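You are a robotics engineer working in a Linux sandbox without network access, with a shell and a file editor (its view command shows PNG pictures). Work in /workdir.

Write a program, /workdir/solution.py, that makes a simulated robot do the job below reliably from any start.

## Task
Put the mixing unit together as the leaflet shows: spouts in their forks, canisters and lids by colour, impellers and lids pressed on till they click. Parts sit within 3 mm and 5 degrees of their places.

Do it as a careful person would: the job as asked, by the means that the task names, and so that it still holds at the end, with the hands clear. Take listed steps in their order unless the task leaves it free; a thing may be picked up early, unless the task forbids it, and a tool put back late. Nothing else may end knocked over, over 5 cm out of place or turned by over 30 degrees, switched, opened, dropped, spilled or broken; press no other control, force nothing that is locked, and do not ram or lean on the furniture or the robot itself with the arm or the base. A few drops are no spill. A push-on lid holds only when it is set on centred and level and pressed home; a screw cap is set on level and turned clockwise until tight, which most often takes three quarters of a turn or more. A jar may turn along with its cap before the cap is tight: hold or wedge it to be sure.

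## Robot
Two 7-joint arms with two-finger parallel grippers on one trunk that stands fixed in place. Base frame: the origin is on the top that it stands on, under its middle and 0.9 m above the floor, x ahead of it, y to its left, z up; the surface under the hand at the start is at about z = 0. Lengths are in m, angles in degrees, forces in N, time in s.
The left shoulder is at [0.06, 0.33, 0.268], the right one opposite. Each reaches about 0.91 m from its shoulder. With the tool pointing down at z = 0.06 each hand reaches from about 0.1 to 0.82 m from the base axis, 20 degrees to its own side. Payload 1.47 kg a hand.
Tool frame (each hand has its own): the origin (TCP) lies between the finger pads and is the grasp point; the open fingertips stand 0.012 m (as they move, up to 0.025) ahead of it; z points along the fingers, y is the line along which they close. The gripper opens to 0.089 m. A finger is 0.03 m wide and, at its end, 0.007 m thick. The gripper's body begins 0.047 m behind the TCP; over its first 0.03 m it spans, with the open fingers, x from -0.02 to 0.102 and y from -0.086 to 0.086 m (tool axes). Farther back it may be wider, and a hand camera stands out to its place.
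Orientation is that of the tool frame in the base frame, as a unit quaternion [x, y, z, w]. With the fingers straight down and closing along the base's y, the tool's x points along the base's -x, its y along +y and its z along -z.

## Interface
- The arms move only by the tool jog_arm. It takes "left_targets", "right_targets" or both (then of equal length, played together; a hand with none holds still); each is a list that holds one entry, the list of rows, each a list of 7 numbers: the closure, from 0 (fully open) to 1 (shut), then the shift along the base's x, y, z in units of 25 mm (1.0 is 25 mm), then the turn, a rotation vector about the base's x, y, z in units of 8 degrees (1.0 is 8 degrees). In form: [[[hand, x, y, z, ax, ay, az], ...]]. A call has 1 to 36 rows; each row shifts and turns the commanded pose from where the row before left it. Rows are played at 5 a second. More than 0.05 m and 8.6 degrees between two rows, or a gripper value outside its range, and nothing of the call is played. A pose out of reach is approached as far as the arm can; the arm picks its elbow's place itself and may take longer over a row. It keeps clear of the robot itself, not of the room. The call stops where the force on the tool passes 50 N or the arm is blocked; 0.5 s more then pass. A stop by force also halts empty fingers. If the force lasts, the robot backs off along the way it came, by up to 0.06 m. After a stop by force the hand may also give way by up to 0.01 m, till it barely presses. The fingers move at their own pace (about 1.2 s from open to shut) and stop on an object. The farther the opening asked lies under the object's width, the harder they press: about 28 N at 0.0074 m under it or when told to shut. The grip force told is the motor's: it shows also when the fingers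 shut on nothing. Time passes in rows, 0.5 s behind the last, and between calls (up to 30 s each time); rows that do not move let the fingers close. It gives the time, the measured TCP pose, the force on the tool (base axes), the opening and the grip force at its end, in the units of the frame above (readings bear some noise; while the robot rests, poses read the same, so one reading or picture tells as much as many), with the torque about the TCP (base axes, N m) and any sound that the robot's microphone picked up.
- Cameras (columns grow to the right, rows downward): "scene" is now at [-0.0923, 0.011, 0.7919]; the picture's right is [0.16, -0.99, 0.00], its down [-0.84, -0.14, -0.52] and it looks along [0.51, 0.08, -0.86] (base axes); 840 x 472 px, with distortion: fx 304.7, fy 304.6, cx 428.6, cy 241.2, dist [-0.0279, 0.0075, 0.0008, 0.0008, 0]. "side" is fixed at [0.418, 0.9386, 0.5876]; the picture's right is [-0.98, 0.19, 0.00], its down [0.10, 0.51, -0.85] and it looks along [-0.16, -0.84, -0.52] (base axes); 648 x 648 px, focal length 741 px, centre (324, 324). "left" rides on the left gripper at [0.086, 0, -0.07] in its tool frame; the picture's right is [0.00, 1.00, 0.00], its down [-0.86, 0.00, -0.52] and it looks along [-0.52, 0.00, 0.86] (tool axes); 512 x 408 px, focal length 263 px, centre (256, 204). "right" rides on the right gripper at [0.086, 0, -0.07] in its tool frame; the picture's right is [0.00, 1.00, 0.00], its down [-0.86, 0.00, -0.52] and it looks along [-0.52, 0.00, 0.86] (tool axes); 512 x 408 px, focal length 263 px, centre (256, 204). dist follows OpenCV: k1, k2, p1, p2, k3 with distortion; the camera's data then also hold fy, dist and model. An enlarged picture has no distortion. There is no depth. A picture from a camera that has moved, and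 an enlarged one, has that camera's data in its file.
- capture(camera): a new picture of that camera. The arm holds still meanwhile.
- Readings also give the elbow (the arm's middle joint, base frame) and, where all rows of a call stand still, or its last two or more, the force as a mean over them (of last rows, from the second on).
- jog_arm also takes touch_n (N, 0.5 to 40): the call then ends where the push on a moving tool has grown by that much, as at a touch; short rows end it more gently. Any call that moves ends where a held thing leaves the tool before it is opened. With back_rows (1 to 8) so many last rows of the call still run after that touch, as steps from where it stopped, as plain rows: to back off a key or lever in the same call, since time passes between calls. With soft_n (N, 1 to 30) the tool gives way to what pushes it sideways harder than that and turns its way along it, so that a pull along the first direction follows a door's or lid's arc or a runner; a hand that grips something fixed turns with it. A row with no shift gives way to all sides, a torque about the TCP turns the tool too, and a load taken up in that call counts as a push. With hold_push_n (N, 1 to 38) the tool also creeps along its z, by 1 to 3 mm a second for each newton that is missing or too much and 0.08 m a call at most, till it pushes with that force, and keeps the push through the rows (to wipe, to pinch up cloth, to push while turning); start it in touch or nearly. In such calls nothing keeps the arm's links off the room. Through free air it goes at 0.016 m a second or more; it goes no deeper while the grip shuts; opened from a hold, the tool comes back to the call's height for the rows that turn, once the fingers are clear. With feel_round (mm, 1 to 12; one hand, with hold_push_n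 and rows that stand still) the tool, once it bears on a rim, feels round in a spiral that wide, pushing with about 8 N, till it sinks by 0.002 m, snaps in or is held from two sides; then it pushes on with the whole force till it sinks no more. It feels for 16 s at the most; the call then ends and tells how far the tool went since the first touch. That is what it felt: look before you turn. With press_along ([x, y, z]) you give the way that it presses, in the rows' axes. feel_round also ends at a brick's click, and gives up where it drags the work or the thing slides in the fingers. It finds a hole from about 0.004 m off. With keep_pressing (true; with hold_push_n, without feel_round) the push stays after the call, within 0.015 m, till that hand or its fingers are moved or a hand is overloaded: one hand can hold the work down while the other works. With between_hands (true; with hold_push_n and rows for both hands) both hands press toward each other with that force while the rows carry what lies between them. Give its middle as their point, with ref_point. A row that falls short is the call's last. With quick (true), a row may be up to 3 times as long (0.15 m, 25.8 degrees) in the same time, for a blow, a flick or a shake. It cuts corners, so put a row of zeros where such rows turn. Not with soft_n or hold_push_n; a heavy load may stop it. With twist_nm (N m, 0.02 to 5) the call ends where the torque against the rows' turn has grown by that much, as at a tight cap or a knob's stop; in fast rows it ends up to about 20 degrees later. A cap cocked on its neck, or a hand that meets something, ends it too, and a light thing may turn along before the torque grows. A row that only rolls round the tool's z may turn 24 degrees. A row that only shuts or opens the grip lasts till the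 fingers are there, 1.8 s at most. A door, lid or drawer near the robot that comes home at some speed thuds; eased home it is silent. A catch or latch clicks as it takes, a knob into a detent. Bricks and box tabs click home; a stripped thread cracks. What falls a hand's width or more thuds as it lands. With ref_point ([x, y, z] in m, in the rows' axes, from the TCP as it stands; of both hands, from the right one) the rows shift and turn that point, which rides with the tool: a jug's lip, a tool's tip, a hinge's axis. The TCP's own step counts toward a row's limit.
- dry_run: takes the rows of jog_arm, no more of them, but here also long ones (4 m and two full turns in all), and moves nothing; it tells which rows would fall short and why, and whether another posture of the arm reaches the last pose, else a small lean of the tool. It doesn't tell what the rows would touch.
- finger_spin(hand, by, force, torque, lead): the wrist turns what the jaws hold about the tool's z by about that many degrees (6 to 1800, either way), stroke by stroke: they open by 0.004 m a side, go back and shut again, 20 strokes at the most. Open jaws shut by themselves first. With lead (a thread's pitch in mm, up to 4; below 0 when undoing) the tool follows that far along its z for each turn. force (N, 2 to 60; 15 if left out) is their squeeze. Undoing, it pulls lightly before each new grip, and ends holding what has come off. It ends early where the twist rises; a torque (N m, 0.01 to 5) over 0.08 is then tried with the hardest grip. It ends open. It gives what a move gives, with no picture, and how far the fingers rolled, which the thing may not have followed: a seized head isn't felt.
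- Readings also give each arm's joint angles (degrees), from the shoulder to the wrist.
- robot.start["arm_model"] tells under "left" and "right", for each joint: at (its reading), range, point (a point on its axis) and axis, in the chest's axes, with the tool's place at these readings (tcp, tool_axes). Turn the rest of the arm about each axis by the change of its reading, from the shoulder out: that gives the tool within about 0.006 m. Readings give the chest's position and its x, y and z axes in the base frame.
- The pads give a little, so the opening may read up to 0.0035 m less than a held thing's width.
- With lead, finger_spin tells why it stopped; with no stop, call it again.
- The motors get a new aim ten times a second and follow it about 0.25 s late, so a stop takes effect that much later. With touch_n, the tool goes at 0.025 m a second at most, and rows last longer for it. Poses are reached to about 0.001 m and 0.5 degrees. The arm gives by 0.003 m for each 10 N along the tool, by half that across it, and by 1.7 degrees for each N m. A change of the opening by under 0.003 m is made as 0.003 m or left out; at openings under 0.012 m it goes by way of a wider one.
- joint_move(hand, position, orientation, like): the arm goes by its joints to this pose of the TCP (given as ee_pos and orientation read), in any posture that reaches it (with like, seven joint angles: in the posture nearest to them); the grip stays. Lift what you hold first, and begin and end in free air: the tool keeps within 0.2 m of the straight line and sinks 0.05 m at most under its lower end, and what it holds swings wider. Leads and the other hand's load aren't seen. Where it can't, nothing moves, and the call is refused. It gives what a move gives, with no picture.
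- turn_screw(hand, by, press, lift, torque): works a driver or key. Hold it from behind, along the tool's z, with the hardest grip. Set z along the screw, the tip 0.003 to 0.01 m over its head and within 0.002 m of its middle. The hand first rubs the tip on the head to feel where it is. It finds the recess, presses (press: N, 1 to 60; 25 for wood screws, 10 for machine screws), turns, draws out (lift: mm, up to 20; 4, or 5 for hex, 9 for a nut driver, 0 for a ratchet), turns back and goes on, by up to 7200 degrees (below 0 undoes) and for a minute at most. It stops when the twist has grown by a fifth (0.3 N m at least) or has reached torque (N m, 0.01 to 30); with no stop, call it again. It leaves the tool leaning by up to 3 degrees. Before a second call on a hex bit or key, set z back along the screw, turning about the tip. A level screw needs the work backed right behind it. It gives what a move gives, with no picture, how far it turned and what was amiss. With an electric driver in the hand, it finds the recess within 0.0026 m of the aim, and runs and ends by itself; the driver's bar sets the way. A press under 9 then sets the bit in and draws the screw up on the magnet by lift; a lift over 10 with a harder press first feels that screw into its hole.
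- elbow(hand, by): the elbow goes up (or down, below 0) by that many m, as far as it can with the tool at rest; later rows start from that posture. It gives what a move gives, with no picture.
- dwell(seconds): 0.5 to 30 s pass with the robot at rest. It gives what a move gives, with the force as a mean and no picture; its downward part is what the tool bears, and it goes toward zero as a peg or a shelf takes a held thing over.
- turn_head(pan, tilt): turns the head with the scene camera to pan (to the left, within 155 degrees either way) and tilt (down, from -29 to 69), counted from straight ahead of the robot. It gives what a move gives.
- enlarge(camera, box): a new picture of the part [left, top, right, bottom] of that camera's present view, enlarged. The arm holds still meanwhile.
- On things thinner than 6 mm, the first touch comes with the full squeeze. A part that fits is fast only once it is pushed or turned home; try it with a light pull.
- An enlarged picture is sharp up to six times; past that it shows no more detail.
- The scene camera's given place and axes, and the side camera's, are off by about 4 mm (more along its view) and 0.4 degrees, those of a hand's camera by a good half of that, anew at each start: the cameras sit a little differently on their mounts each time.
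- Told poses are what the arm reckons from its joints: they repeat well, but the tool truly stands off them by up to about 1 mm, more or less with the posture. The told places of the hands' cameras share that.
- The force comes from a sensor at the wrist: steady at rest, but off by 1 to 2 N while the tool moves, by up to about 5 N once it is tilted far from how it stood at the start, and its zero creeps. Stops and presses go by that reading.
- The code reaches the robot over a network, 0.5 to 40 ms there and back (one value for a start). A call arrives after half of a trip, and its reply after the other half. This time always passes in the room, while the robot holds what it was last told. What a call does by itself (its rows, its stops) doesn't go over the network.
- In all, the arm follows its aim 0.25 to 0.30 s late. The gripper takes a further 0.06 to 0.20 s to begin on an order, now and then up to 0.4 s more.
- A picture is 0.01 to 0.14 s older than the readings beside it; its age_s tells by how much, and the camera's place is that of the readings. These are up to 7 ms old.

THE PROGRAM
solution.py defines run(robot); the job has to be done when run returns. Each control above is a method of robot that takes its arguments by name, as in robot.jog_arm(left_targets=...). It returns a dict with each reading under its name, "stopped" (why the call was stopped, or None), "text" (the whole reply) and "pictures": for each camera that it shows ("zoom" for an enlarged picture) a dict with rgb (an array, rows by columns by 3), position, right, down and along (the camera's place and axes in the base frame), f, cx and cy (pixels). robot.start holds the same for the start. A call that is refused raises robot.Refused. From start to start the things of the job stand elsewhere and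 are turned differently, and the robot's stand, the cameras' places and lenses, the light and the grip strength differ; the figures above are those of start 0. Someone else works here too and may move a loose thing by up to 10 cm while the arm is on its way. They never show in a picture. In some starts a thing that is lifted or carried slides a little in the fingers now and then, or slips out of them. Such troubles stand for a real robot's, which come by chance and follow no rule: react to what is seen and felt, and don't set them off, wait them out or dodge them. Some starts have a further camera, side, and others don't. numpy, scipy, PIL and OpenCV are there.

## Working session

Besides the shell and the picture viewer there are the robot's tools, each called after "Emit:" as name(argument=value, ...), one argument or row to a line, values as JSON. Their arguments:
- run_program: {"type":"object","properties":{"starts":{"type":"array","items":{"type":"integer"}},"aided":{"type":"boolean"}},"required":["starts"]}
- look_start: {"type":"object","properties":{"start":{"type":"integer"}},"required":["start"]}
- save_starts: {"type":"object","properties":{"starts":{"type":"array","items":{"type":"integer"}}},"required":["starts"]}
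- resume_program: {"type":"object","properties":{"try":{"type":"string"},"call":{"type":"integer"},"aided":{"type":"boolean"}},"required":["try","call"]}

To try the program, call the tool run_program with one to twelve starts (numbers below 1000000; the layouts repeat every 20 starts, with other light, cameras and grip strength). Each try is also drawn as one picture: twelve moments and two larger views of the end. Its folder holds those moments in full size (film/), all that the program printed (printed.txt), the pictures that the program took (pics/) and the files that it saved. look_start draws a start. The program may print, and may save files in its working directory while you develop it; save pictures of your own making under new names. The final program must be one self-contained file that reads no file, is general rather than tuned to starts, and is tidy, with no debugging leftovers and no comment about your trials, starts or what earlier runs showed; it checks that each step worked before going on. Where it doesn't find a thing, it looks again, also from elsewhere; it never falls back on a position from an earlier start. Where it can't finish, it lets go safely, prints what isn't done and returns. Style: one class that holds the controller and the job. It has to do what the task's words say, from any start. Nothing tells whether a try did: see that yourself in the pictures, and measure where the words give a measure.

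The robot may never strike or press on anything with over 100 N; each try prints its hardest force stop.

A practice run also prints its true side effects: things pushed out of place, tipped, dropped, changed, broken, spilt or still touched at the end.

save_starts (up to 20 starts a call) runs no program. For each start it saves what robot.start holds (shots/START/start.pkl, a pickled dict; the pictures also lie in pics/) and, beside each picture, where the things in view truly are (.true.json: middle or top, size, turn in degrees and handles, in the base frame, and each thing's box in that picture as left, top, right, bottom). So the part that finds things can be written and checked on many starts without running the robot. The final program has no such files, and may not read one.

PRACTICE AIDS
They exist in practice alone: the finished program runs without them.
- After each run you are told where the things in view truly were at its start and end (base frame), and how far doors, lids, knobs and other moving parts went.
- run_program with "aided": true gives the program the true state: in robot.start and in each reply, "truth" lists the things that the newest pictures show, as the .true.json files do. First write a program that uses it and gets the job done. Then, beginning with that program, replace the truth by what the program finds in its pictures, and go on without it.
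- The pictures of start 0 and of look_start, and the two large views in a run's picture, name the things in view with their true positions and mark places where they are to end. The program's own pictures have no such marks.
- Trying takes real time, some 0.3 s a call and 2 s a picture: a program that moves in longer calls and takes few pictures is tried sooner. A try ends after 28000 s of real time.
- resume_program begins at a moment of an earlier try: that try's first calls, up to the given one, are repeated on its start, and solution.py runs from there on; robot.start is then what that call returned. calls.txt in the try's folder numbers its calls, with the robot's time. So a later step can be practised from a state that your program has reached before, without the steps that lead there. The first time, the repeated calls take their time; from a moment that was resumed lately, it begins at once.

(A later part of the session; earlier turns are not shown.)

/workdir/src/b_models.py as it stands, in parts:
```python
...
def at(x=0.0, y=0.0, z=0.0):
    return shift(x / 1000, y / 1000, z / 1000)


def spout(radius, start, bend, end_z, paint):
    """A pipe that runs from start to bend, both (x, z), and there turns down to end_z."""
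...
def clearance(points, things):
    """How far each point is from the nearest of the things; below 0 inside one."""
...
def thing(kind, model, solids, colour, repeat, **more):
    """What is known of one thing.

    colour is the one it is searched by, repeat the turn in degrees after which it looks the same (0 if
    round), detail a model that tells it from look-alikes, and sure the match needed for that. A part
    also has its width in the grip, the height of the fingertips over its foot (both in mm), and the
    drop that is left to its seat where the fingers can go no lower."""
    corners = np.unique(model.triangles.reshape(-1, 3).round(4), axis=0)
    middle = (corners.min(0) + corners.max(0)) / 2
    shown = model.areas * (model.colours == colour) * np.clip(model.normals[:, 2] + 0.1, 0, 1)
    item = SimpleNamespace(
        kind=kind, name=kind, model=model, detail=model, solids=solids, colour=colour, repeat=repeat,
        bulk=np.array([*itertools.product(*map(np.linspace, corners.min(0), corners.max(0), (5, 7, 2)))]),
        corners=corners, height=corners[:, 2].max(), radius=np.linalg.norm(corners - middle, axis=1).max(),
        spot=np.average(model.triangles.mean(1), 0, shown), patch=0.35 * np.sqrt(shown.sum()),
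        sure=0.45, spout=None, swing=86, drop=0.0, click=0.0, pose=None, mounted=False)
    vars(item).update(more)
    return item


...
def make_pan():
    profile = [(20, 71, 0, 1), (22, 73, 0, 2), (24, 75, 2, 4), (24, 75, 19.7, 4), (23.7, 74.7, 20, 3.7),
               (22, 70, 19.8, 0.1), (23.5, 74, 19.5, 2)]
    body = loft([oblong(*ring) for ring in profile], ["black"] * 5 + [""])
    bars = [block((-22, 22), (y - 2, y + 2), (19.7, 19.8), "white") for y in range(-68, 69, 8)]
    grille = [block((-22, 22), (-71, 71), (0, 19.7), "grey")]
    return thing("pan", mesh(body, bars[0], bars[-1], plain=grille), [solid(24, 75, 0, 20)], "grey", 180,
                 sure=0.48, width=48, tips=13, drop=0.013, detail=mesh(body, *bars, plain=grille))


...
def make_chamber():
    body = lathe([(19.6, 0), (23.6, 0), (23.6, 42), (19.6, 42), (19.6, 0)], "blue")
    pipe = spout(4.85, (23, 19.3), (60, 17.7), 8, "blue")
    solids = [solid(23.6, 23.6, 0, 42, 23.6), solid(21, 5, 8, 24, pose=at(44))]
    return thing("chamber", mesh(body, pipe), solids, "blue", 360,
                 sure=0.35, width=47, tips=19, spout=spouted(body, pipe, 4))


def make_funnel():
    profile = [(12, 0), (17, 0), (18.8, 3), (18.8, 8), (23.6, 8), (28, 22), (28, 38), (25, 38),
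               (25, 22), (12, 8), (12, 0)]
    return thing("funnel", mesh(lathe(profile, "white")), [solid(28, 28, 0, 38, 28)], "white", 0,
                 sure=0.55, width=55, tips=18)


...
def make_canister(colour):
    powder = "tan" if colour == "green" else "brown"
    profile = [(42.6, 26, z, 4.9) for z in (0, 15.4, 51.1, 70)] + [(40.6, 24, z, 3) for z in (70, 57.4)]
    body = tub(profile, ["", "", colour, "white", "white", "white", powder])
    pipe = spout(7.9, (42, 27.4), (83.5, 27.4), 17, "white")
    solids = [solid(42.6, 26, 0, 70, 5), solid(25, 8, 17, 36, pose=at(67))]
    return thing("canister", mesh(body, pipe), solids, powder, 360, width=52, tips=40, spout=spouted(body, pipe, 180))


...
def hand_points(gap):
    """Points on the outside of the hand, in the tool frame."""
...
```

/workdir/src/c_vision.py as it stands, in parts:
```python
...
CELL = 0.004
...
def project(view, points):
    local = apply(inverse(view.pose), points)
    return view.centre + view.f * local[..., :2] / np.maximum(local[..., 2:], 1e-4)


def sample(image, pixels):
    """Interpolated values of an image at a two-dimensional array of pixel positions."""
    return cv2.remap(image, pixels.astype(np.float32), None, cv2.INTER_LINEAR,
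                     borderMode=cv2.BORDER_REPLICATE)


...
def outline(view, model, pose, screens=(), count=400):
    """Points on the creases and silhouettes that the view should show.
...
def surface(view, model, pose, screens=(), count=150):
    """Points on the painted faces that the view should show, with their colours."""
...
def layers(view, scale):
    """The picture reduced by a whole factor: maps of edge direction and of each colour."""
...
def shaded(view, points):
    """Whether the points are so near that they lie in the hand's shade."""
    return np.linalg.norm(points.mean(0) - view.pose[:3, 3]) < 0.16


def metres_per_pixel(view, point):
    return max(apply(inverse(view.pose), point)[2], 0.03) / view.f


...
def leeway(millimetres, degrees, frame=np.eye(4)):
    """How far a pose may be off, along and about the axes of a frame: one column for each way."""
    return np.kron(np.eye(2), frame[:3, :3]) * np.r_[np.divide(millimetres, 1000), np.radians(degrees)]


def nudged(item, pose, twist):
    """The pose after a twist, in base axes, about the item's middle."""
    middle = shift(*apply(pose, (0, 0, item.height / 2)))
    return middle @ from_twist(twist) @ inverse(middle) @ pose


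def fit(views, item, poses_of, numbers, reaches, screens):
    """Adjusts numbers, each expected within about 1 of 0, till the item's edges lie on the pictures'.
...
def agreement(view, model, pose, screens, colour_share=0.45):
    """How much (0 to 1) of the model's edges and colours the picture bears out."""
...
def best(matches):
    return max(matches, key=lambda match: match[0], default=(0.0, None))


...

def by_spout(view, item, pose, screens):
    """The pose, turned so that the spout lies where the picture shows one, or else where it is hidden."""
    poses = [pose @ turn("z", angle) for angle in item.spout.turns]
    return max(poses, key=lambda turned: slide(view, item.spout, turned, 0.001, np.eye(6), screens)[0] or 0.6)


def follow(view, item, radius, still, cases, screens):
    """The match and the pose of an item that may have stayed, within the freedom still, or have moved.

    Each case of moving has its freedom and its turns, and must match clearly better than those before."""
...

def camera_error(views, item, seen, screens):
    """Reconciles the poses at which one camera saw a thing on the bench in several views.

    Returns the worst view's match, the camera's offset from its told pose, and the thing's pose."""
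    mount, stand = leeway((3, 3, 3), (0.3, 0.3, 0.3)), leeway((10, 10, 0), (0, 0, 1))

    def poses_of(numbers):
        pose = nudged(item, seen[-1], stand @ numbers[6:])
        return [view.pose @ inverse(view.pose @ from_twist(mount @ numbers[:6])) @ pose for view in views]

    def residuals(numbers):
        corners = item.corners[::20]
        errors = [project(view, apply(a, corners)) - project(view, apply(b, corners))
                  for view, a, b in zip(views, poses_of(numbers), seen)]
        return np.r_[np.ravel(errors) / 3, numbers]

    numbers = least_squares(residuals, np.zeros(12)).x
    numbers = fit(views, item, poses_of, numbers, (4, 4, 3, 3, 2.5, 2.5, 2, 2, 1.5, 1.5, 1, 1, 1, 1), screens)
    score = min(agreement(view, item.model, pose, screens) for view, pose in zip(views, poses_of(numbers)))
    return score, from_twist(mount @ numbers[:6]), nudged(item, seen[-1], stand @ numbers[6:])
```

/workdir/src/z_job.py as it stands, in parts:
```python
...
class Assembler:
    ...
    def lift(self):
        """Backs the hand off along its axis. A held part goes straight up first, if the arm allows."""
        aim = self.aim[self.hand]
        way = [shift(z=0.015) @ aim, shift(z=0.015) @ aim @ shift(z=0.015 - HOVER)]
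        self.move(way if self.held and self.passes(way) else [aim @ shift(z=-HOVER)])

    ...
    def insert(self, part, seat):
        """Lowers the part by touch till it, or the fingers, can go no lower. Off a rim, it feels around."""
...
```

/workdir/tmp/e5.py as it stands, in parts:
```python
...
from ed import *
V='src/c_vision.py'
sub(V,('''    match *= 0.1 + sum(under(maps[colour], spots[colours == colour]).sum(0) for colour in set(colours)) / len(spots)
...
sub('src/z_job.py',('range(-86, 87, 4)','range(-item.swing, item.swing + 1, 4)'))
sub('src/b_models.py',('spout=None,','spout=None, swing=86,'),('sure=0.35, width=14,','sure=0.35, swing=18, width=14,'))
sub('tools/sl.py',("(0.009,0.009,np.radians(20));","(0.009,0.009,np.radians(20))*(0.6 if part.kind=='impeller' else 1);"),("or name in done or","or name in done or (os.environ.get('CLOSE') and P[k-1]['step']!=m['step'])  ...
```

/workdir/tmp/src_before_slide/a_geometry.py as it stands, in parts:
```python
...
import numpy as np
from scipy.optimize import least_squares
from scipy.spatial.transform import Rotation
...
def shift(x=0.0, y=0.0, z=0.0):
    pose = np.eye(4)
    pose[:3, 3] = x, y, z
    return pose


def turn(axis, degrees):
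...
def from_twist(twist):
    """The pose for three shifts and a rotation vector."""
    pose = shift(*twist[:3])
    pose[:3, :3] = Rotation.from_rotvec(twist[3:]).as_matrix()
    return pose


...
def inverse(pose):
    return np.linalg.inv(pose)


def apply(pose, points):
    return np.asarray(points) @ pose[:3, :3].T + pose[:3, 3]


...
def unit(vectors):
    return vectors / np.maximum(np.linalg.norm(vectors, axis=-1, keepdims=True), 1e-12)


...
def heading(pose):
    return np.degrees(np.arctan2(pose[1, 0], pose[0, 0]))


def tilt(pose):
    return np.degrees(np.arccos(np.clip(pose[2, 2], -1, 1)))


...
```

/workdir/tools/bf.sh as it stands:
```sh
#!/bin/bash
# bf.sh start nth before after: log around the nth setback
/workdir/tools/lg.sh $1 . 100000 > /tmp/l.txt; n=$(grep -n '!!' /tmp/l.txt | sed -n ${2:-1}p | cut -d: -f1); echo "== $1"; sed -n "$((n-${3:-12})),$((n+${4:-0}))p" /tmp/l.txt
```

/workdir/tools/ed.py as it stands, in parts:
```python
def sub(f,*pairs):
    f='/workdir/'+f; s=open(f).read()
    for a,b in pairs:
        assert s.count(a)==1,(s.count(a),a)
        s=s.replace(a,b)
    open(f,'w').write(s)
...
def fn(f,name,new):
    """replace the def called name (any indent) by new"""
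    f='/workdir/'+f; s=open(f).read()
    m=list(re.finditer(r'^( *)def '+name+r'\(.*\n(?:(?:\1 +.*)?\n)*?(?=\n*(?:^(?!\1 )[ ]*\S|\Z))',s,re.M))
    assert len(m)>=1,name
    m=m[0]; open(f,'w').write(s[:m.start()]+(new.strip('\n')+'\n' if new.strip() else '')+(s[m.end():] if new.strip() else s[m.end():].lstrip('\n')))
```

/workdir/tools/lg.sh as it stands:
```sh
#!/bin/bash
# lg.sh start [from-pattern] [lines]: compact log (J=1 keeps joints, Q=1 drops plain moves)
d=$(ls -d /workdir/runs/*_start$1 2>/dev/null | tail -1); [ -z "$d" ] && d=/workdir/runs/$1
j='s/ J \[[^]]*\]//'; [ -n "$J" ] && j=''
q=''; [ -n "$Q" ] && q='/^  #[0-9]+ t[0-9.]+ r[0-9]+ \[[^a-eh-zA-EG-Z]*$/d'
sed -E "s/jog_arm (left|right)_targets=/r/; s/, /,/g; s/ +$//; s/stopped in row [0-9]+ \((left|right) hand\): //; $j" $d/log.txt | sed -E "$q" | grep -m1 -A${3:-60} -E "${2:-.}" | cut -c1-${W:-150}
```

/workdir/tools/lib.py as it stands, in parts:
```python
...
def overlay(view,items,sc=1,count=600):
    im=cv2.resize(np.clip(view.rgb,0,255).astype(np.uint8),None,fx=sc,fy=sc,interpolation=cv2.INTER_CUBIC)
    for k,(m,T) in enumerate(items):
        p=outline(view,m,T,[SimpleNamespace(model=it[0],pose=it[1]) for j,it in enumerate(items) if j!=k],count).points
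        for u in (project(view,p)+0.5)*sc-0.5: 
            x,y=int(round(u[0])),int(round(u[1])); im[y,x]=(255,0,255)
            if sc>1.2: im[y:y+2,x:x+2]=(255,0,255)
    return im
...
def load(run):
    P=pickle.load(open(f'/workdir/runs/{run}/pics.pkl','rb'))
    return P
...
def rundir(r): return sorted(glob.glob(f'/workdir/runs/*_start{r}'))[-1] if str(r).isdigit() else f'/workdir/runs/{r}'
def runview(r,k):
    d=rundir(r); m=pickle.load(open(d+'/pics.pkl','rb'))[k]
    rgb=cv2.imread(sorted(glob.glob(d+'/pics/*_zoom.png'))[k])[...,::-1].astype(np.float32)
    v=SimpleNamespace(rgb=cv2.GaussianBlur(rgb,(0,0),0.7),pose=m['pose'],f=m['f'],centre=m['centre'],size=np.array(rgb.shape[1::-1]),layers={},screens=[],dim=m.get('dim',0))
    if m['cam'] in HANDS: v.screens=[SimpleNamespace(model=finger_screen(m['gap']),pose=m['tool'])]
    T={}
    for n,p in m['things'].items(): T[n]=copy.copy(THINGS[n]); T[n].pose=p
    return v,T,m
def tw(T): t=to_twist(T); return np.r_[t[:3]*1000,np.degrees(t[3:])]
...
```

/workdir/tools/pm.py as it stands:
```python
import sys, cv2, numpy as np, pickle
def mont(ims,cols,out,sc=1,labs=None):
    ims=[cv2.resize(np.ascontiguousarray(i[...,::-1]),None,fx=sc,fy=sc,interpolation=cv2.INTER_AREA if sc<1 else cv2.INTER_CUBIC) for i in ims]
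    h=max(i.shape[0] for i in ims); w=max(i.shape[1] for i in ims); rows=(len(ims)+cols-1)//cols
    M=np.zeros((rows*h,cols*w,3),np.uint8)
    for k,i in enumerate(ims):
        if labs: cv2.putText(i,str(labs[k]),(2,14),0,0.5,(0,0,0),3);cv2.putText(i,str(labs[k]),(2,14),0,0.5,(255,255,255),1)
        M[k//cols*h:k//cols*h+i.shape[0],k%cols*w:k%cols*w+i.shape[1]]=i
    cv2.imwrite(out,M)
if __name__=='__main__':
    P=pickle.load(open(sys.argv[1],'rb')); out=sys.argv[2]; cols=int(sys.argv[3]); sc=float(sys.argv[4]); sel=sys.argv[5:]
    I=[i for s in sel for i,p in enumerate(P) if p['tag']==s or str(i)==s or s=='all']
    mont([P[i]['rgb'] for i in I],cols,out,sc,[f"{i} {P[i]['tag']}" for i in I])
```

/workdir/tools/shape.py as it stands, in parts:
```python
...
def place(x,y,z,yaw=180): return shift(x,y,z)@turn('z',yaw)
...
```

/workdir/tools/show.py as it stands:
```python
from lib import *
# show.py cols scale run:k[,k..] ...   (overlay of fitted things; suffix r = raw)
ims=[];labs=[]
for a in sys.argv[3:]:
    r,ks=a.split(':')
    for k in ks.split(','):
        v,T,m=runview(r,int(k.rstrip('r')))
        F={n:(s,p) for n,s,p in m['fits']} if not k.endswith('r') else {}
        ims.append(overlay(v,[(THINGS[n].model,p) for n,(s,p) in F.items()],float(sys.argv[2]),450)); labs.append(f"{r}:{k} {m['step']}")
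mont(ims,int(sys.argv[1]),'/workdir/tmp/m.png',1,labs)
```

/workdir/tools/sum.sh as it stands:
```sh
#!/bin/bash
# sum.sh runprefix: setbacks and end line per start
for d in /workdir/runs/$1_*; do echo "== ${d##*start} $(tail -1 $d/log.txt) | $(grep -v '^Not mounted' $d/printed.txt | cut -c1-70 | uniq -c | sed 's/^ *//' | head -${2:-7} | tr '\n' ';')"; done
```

```bash
cd /workdir/tools; ./bf.sh 61 2 32 | tail -30; ./bf.sh 63 2 8;  ./lg.sh 74 "slipped" 200 | grep -E "pic|lid [0-9]|!!" | head -20; export OMP_NUM_THREADS=1; python show.py 3 1 61:70,71r,75 74:78 63:29,34
```

```text
    reg tea canister 0.67 d [1.2 -0.7 0.0 0.0 0.0 -0.1]
  #314 t518.4 r7 touch_n=6 [392.6,110.3,231.1] F [-0.7,-0.1,0.5] g 0.0544
  #315 pic 73 right f367
    reg tea lid 0.63 d [-0.0 -0.1 -0.0 -0.0 -0.0 -0.0]
    reg tea canister 0.47 d [-0.5 -0.1 0.0 0.0 0.0 0.0]
 insert tea lid right
  #316 t522.0 r6 touch_n=4 [394.3,110.5,211.1] F [-0.7,0.2,1.2] g 0.0544 TOUCH
  #317 t522.7 r1 [393.5,110.3,211.2] F [-0.8,0.0,1.0] g 0.0544
    height 0.93
 let_go  right
  #318 t523.8 r1 [393.6,110.3,211.2] F [-0.7,0.1,0.7] g 0.0622
  #319 t525.4 r1 [403.1,108.7,254.5] F [-0.7,0.0,0.7] g 0.0622
  #320 pic 74 right f458
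    reg tea lid 0.82 d [0.9 -0.0 0.0 0.0 -0.0 -0.2]
 press tea lid right
  #321 t528.0 r1 [403.2,108.5,255.1] F [-0.7,0.0,0.7] g 0.0
  #322 t529.1 r2 [382.3,110.7,231.7] F [-0.5,0.0,0.7] g 0.0
  #323 t530.4 r4 touch_n=3 [383.5,110.9,225.0] F [-0.6,-0.1,0.7] g 0.0 TOUCH
  #324 t531.1 r1 [383.7,111.2,224.9] F [-1.3,0.0,6.0] g 0.0
  #325 t531.9 r1 [383.7,111.2,224.8] F [-1.9,-2.2,11.9] g 0.0
  #326 t532.6 r1 [383.8,111.3,224.8] F [-3.7,-4.9,18.0] g 0.0
  #327 t533.3 r1 [383.8,111.3,224.8] F [-3.1,-4.2,22.8] g 0.0
  #328 t534.1 r1 [383.8,111.2,224.7] F [-4.3,-4.7,28.4] g 0.0
  #329 t534.8 r1 [383.8,111.1,224.7] F [-3.9,-4.7,33.6] g 0.0
  #330 t535.5 r1 [383.8,111.0,224.7] F [-2.4,-3.1,35.4] g 0.0
  #331 t536.3 r1 [383.8,111.0,224.7] F [-3.5,-4.3,38.4] g 0.0
  #332 t537.0 r1 [383.8,111.0,224.7] F [-3.2,-2.8,39.2] g 0.0
  #333 t537.8 r1 [383.7,110.4,224.9] F [-0.7,-0.2,0.8] g 0.0
  #334 t538.5 r1 [382.3,110.7,258.7] F [-0.9,0.0,0.3] g 0.0
 !! it does not go home
== 63
    reg tea chamber 0.67 d [0.4 -0.1 -0.0 0.0 0.0 0.0]
  #149 t256.1 r3 [274.4,442.5,117.5] F [0.7,0.6,-0.4] g 0.0467
 bring tea chamber left
  #151 t259.9 r16 [301.0,258.8,183.4] F [0.3,0.3,-0.4] g 0.0467
  #152 pic 34 left f269
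    reg tea chamber 0.78 d [0.0 -0.0 0.0 0.0 0.0 0.1]
    reg chassis 0.78 d [-0.9 -0.4 0.0 0.0 0.0 -0.2]
  #153 t263.8 r19 touch_n=6 [301.2,260.3,140.4] F [0.5,0.5,0.1] g 0.0467 TOUCH
 !! something is in its way
 !! it slipped out of the fingers
  #364 pic 78 left f269
    reg coffee lid 0.11 d [-0.1 0.2 0.0 0.0 0.0 -0.6]
  #367 pic 79 left f269
  #370 pic 80 left f269
    disc coffee lid 0.42 (482.1,544.3,4.0 h89.5 t0.0) 0.3s
  #374 pic 81 right f269
  #377 pic 82 right f269
  #381 pic 83 left f269
  #384 pic 84 left f269
  #388 pic 85 right f269
 !! it is not to be seen
  #393 pic 86 left f269
  #396 pic 87 left f269
    disc coffee lid 0.51 (499.1,519.3,4.0 h0.1 t0.0) 0.3s
  #400 pic 88 left f528
    reg coffee lid 0.35 d [0.7 -1.2 0.0 0.0 0.0 0.1]
    pick left (499.5,520.6,28.5 h0.2 t0.0) polar [  0.48  23.44 -23.24]
 !! something is in the fingers' way
  #405 pic 89 left f269
```

View /workdir/tmp/m.png

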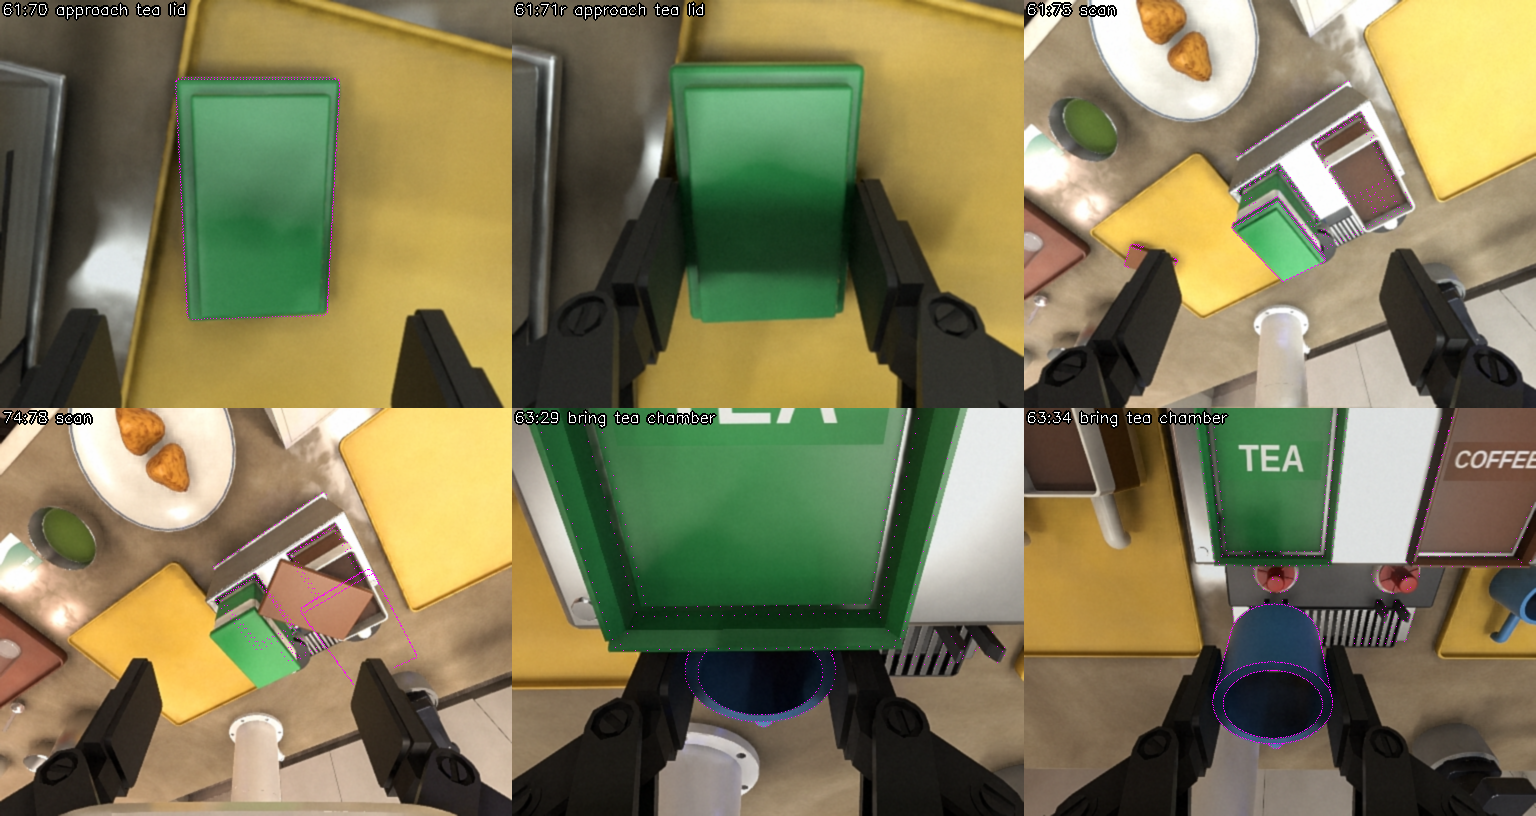

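```bash
cd /workdir/tools
export OMP_NUM_THREADS=1; python - <<'E'
from lib import *
v,T,m=runview(63,29); F={n:p for n,s,p in m['fits']}
ch=T['chassis']; part=T['tea chamber']; hold=inverse(m['tool'])@F['tea chamber']; print(tw(hold),tw(ch.pose),tw(F['chassis']))
tool=F['chassis']@part.seat@inverse(hold); hp=hand_points(m['gap']); pts=apply(tool,hp)
for n,t in T.items():
    c=clearance(pts,[t])
    if c.min()<0.02: print(n,(c.min()*1000).round(1),hp[c.argmin()]*1000,tw(t.pose))
E
./lg.sh 63 "something is in its way" 12 | grep -E "reg|pic"; python - <<'E'
import json,glob
t=json.load(open(glob.glob('/workdir/shots/0/pics/*scene.true.json')[0]))['things'][2]; print(t)
E
```

```text
[  -0.55   -0.28   42.6    -0.29 -180.     -0.18] [ 320.24  210.09    0.     -0.     -0.   -179.9 ] [ 318.99  209.86    0.     -0.     -0.   -179.6 ]
chassis 9.6 [ 24.  53. -47.] [ 320.24  210.09    0.     -0.     -0.   -179.9 ]
tea impeller 9.4 [  0.   -23.35  23.59] [ 302.15  260.05   48.     -0.     -0.   -179.9 ]
tea chamber 1.7 [  0.   -23.35  23.59] [302.2  260.03  60.8   -0.18   0.54 179.91]
  #158 pic 35 left f269
    reg tea chamber 0.52 d [-0.0 0.0 -0.0 -0.0 -0.0 0.0]
{'name': 'blue whipper chamber', 'centre': [0.204, -0.08, 0.025], 'size': [0.047, 0.088, 0.042], 'yaw': -90.0, 'tilt': 0, 'foot_top_z': [0.004, 0.046], 'box': [470, 283, 490, 320]}
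```

```bash
cd /workdir && cp -r src tmp/src_022 && cat > tmp/e6.py <<'E'
import sys; sys.path.insert(0,'/workdir/tools')
from ed import *
V='src/c_vision.py'
fn(V,'by_spout','''
def by_spout(view, item, pose, screens):
    """The pose, turned so that the spout lies where the picture shows one, or else where it is hidden."""
    def evidence(turned):
        shown = outline(view, item.spout.model, turned, screens).length * metres_per_pixel(view, pose[:3, 3])
        return max(slide(view, item.spout, turned, 0.001, np.eye(6), screens)[0], 0.6 * (shown < 0.03))

    return max((pose @ turn("z", angle) for angle in item.spout.turns), key=evidence)
''')
fn(V,'slide','''
def likeness(view, item, pose, moves, grain, screens):
    """How well the item matches the picture, taken at a grain in metres, after each of the moves.

    A pose that shows more of the item counts for more."""
    edges = outline(view, item.model, pose, screens, 130)
    spots, colours = surface(view, item.model, pose, screens, 50)
    if len(edges.points) < 15 or len(spots) < 5:
        return np.zeros(len(moves))
    scale = max(1, round(grain / metres_per_pixel(view, spots.mean(0))))
    maps = layers(view, scale)

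    def under(image, points):
        local = apply(inverse(view.pose), points).T[:, :, None], (moves @ view.pose[:3, :3]).T[:, None]
        x, y, z = np.add(*map(np.float32, local))
        pixels = [np.float32(view.f / scale) * side / z + np.float32((middle + 0.5) / scale - 0.5)
                  for side, middle in zip((x, y), view.centre)]
        return cv2.remap(image, *pixels, cv2.INTER_NEAREST)

    expected = edges.weights * (edges.normals @ (1, -1j)) ** 2
    match = (np.complex64(expected) @ under(maps["edge"], edges.points).view(np.complex64)[..., 0]).real
    paint = sum(under(maps[colour], spots[colours == colour]).sum(0) for colour in set(colours)) / len(spots)
    return match * (1 - (0.3 if shaded(view, spots) else 0.9) * (1 - paint)) * edges.length ** 0.3


def slide(view, item, pose, radius, freedom, screens):
    """Shifts the item over a grid in its two freest directions. Returns the best match and the pose there."""
    ways = freedom[:3, :3].T
    ways = unit(ways[np.argsort(np.linalg.norm(np.cross(ways, (pose - view.pose)[:3, 3]), axis=1))[1:]])
    grain = max(radius / 20, 0.0005)
    steps = np.arange(-int(radius / grain), int(radius / grain) + 1) * grain
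    moves = np.dstack(np.meshgrid(steps, steps)).reshape(-1, 2) @ ways
    match = likeness(view, item, pose, moves, grain, screens)
    return match.max(), shift(*moves[match.argmax()] * match.any()) @ pose
''')
sub(V,('''def camera_error(''','''def clumps(views, item, screens, place):
    """Points in the free space about a place at which the views all show the item's colours, the likeliest first."""
    steps = np.arange(-0.22, 0.221, CELL)
    points = np.stack(np.meshgrid(place[0] + steps, place[1] + steps, np.arange(0.006, 0.28, CELL)), -1)
    room = clearance(points, screens)
    votes = (room > 0.003) & (np.minimum(room, points[..., 2]) < 2 * item.radius)
    for view in views:
        patch = np.max([layers(view, 2)[colour] for colour in item.colours], axis=0)
        pixels = (project(view, points.reshape(len(steps), -1, 3)) - 0.5) / 2
        votes = votes * (0.15 + sample(np.pad(patch[1:-1, 1:-1], 1), pixels).reshape(room.shape))
    votes = gaussian_filter(votes, 0.3 * item.radius / CELL, mode="constant") * (room > 0.003)
    found = []
    while len(found) < 12 and votes.max() > 0.01:
        found.append(points[np.unravel_index(votes.argmax(), votes.shape)])
        votes[np.linalg.norm(points - found[-1], axis=-1) < 0.9 * item.radius] = 0
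    return found


def weigh(views, item, pose, screens):
    """Fits the item freely to all the views. Returns the evidence for it there, its match and its pose."""
    freedom = leeway((5, 5, 5), (5, 5, 5))
    for reaches in ((4, 3, 2.5, 2), (2, 1.5, 1, 0.7, 0.5)):
        numbers = fit(views, item, lambda n: [nudged(item, pose, freedom @ n)] * len(views), np.zeros(6), reaches, screens)
        pose = nudged(item, pose, freedom @ numbers)
    lengths = np.array([outline(view, item.detail, pose, screens).length + 1 for view in views])
    score = np.average([agreement(view, item.detail, pose, screens, 0.7) for view in views], weights=lengths)
    corners = apply(pose, item.corners)
    room = min(clearance(corners, screens).min() / 3, corners[:, 2].min())
    return (score - 0.3) * lengths.sum() ** 0.8 * (-0.005 < room < 0.02), score, pose


def tumble(views, item, screens, middle):
    """Like weigh, for an item that lies anyhow about a point: tries many poses and varies the best ones."""
    random = np.random.default_rng(0)
    lattice = np.array([*itertools.product(range(-4, 5), repeat=3)])

    def settle(pose, grain):
        match = sum(likeness(view, item, pose, grain * lattice, grain, ()) for view in views)
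        return match.max(), shift(*grain * lattice[match.argmax()]) @ pose

    poses = []
    for _ in range(400 if item.repeat else 100):
        stance = turn("x", random.choice([0, 90, 180])) @ turn("z", 90 * random.integers(4))
        slope = from_twist(np.r_[0, 0, 0, random.normal(0, random.choice([0, 0.4]), 3)])
        poses.append(shift(*middle) @ turn("z", random.uniform(0, 360)) @ slope @ stance @ shift(z=-item.height / 2))
    for share, count in ((0.11, 24), (0.07, 16), (0.045, 10), (0.03, 4)):
        ranked = sorted((settle(pose, share * item.radius) for pose in poses), key=lambda match: -match[0])[:count]
        poses = [nudged(item, pose, np.r_[0, 0, 0, random.normal(0, spread * share, 3)])
                 for _, pose in ranked for spread in (0, 1, 1, 1.5, 1.5, 2)]
    pose = best(weigh(views, item, pose, screens) for _, pose in ranked)[2]
    waist = at(z=item.waist)
    poses = [pose, pose @ waist @ turn("x", 180) @ inverse(waist)]
    if item.spout:
        poses += [by_spout(view, item, pose, screens) for pose in poses for view in views]
    return best(weigh(views, item, pose, screens) for pose in poses)


def camera_error('''))
sub('src/a_geometry.py',('from scipy.optimize','from scipy.ndimage import gaussian_filter\nfrom scipy.optimize'))
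B='src/b_models.py'
sub(B,('colour=colour, repeat=repeat,','colour=colour, colours=[colour], repeat=repeat,'),
('tips=13,','tips=13, waist=10,'),('tips=8,','tips=8, waist=14,'),('tips=19,','tips=19, waist=21,'),('tips=18)','tips=18, waist=30)'),
('tips=7,','tips=7, waist=11,'),('360, width=52, tips=40,','360, colours=[colour, powder],\n                 width=52, tips=40, waist=35,'),('tips=6,','tips=6, waist=10.5,'))
E
python tmp/e6.py; cat > tools/hu.py <<'E'
# hu.py "start:name:k,k,k" ... : clumps + tumble on recorded views
from lib import *
import os
ims=[];labs=[]
for a in sys.argv[1:]:
    r,name,ks=a.split(':'); V=[runview(r,int(k)) for k in ks.split(',')]; views=[v[0] for v in V]; it=THINGS[name]
    scr=[t for n,t in V[-1][1].items() if n!=name]; place=np.mean([apply(v.pose,(0,0,0.33)) for v in views],0)
    t=time.time(); C=clumps(views,it,scr,place); print(a,f'{time.time()-t:.1f}s',*[str((c*1000).round().astype(int).tolist()) for c in C[:5]],len(C)); R=[]
    for c in C[:int(os.environ.get('N',2))]:
        t=time.time(); R.append(tumble(views,it,scr,c)); print(f'  {R[-1][0]:.0f} {R[-1][1]:.2f}',(R[-1][2][:3,3]*1000).round(),f'tilt {tilt(R[-1][2]):.0f} {time.time()-t:.1f}s')
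    e,s,p=best(R)
    for v in views:
        sc=min(2,0.13/it.radius*metres_per_pixel(v,p[:3,3])*600); im=overlay(v,[(it.model,p)],sc,200); c=(project(v,p[:3,3])*sc).astype(int).clip(0,np.array(im.shape[1::-1])); im=np.pad(im,((120,120),(120,120),(0,0)))
        ims.append(im[c[1]:c[1]+240,c[0]:c[0]+240]); labs.append(f'{r} {name} {s:.2f} t{tilt(p):.0f}')
mont(ims,6,'/workdir/tmp/m.png',1,labs)
E
cd tools; export OMP_NUM_THREADS=1; python - <<'E'
from lib import *
for r,lo,hi in ((74,78,92),(40,15,26)):
    P=load(os.path.basename(rundir(r)))
    print(r,*[f"{k}{P[k]['cam'][0]}{(apply(P[k]['pose'],(0,0,.33))*100).round().astype(int).tolist()}h{heading(P[k]['tool']):.0f}".replace(' ','') for k in range(lo,hi)])
E
```

```text
74 78l[39,11,12]h-34 79l[39,1,25]h-44 80l[35,33,3]h1 81r[34,-20,3]h24 82r[34,-22,-2]h104 83l[33,35,-2]h-79 84l[33,33,-2]h81 85r[32,-19,-2]h-56 86l[39,11,12]h-34 87l[36,34,3]h1 88l[42,52,-11]h0 89l[39,10,12]h-34 90l[50,52,2]h24 91l[43,52,-11]h-0
40 15l[22,5,2]h-60 16l[29,39,3]h14 17r[29,-15,3]h39 18l[22,8,-2]h-140 19l[27,40,-3]h-66 20r[28,-17,-2]h119 21l[20,6,-2]h20 22l[28,37,-3]h94 23r[27,-15,-2]h-42 24r[29,-15,3]h39 25l[29,39,3]h14
```

```bash
cd /workdir && ls && wc -l src/*.py tools/*.py
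```

```text
log.txt
pics
runs
shots
solution.py
src
start0
tmp
tools
   152 src/a_geometry.py
   293 src/b_models.py
   434 src/c_vision.py
   576 src/z_job.py
    13 tools/ag.py
    14 tools/cal.py
    22 tools/col.py
    11 tools/col2.py
    32 tools/col3.py
    20 tools/det.py
    11 tools/det2.py
    33 tools/devbase.py
    60 tools/devhook.py
    13 tools/ed.py
     9 tools/held.py
    15 tools/hu.py
    57 tools/lib.py
    14 tools/mont.py
    33 tools/ov.py
    13 tools/pm.py
    59 tools/replay.py
    37 tools/rob.py
   107 tools/shape.py
    16 tools/shape2.py
    19 tools/shape3.py
    33 tools/shape4.py
    35 tools/shape5.py
    10 tools/show.py
    14 tools/side.py
    30 tools/sl.py
    14 tools/t1.py
    15 tools/t10.py
    17 tools/t11.py
    22 tools/t12.py
     4 tools/t2.py
    16 tools/t3.py
    24 tools/t4.py
    16 tools/t5.py
    31 tools/t6.py
    10 tools/t7.py
     4 tools/t8.py
    12 tools/t9.py
    10 tools/tr.py
    27 tools/tri.py
  2407 total
```

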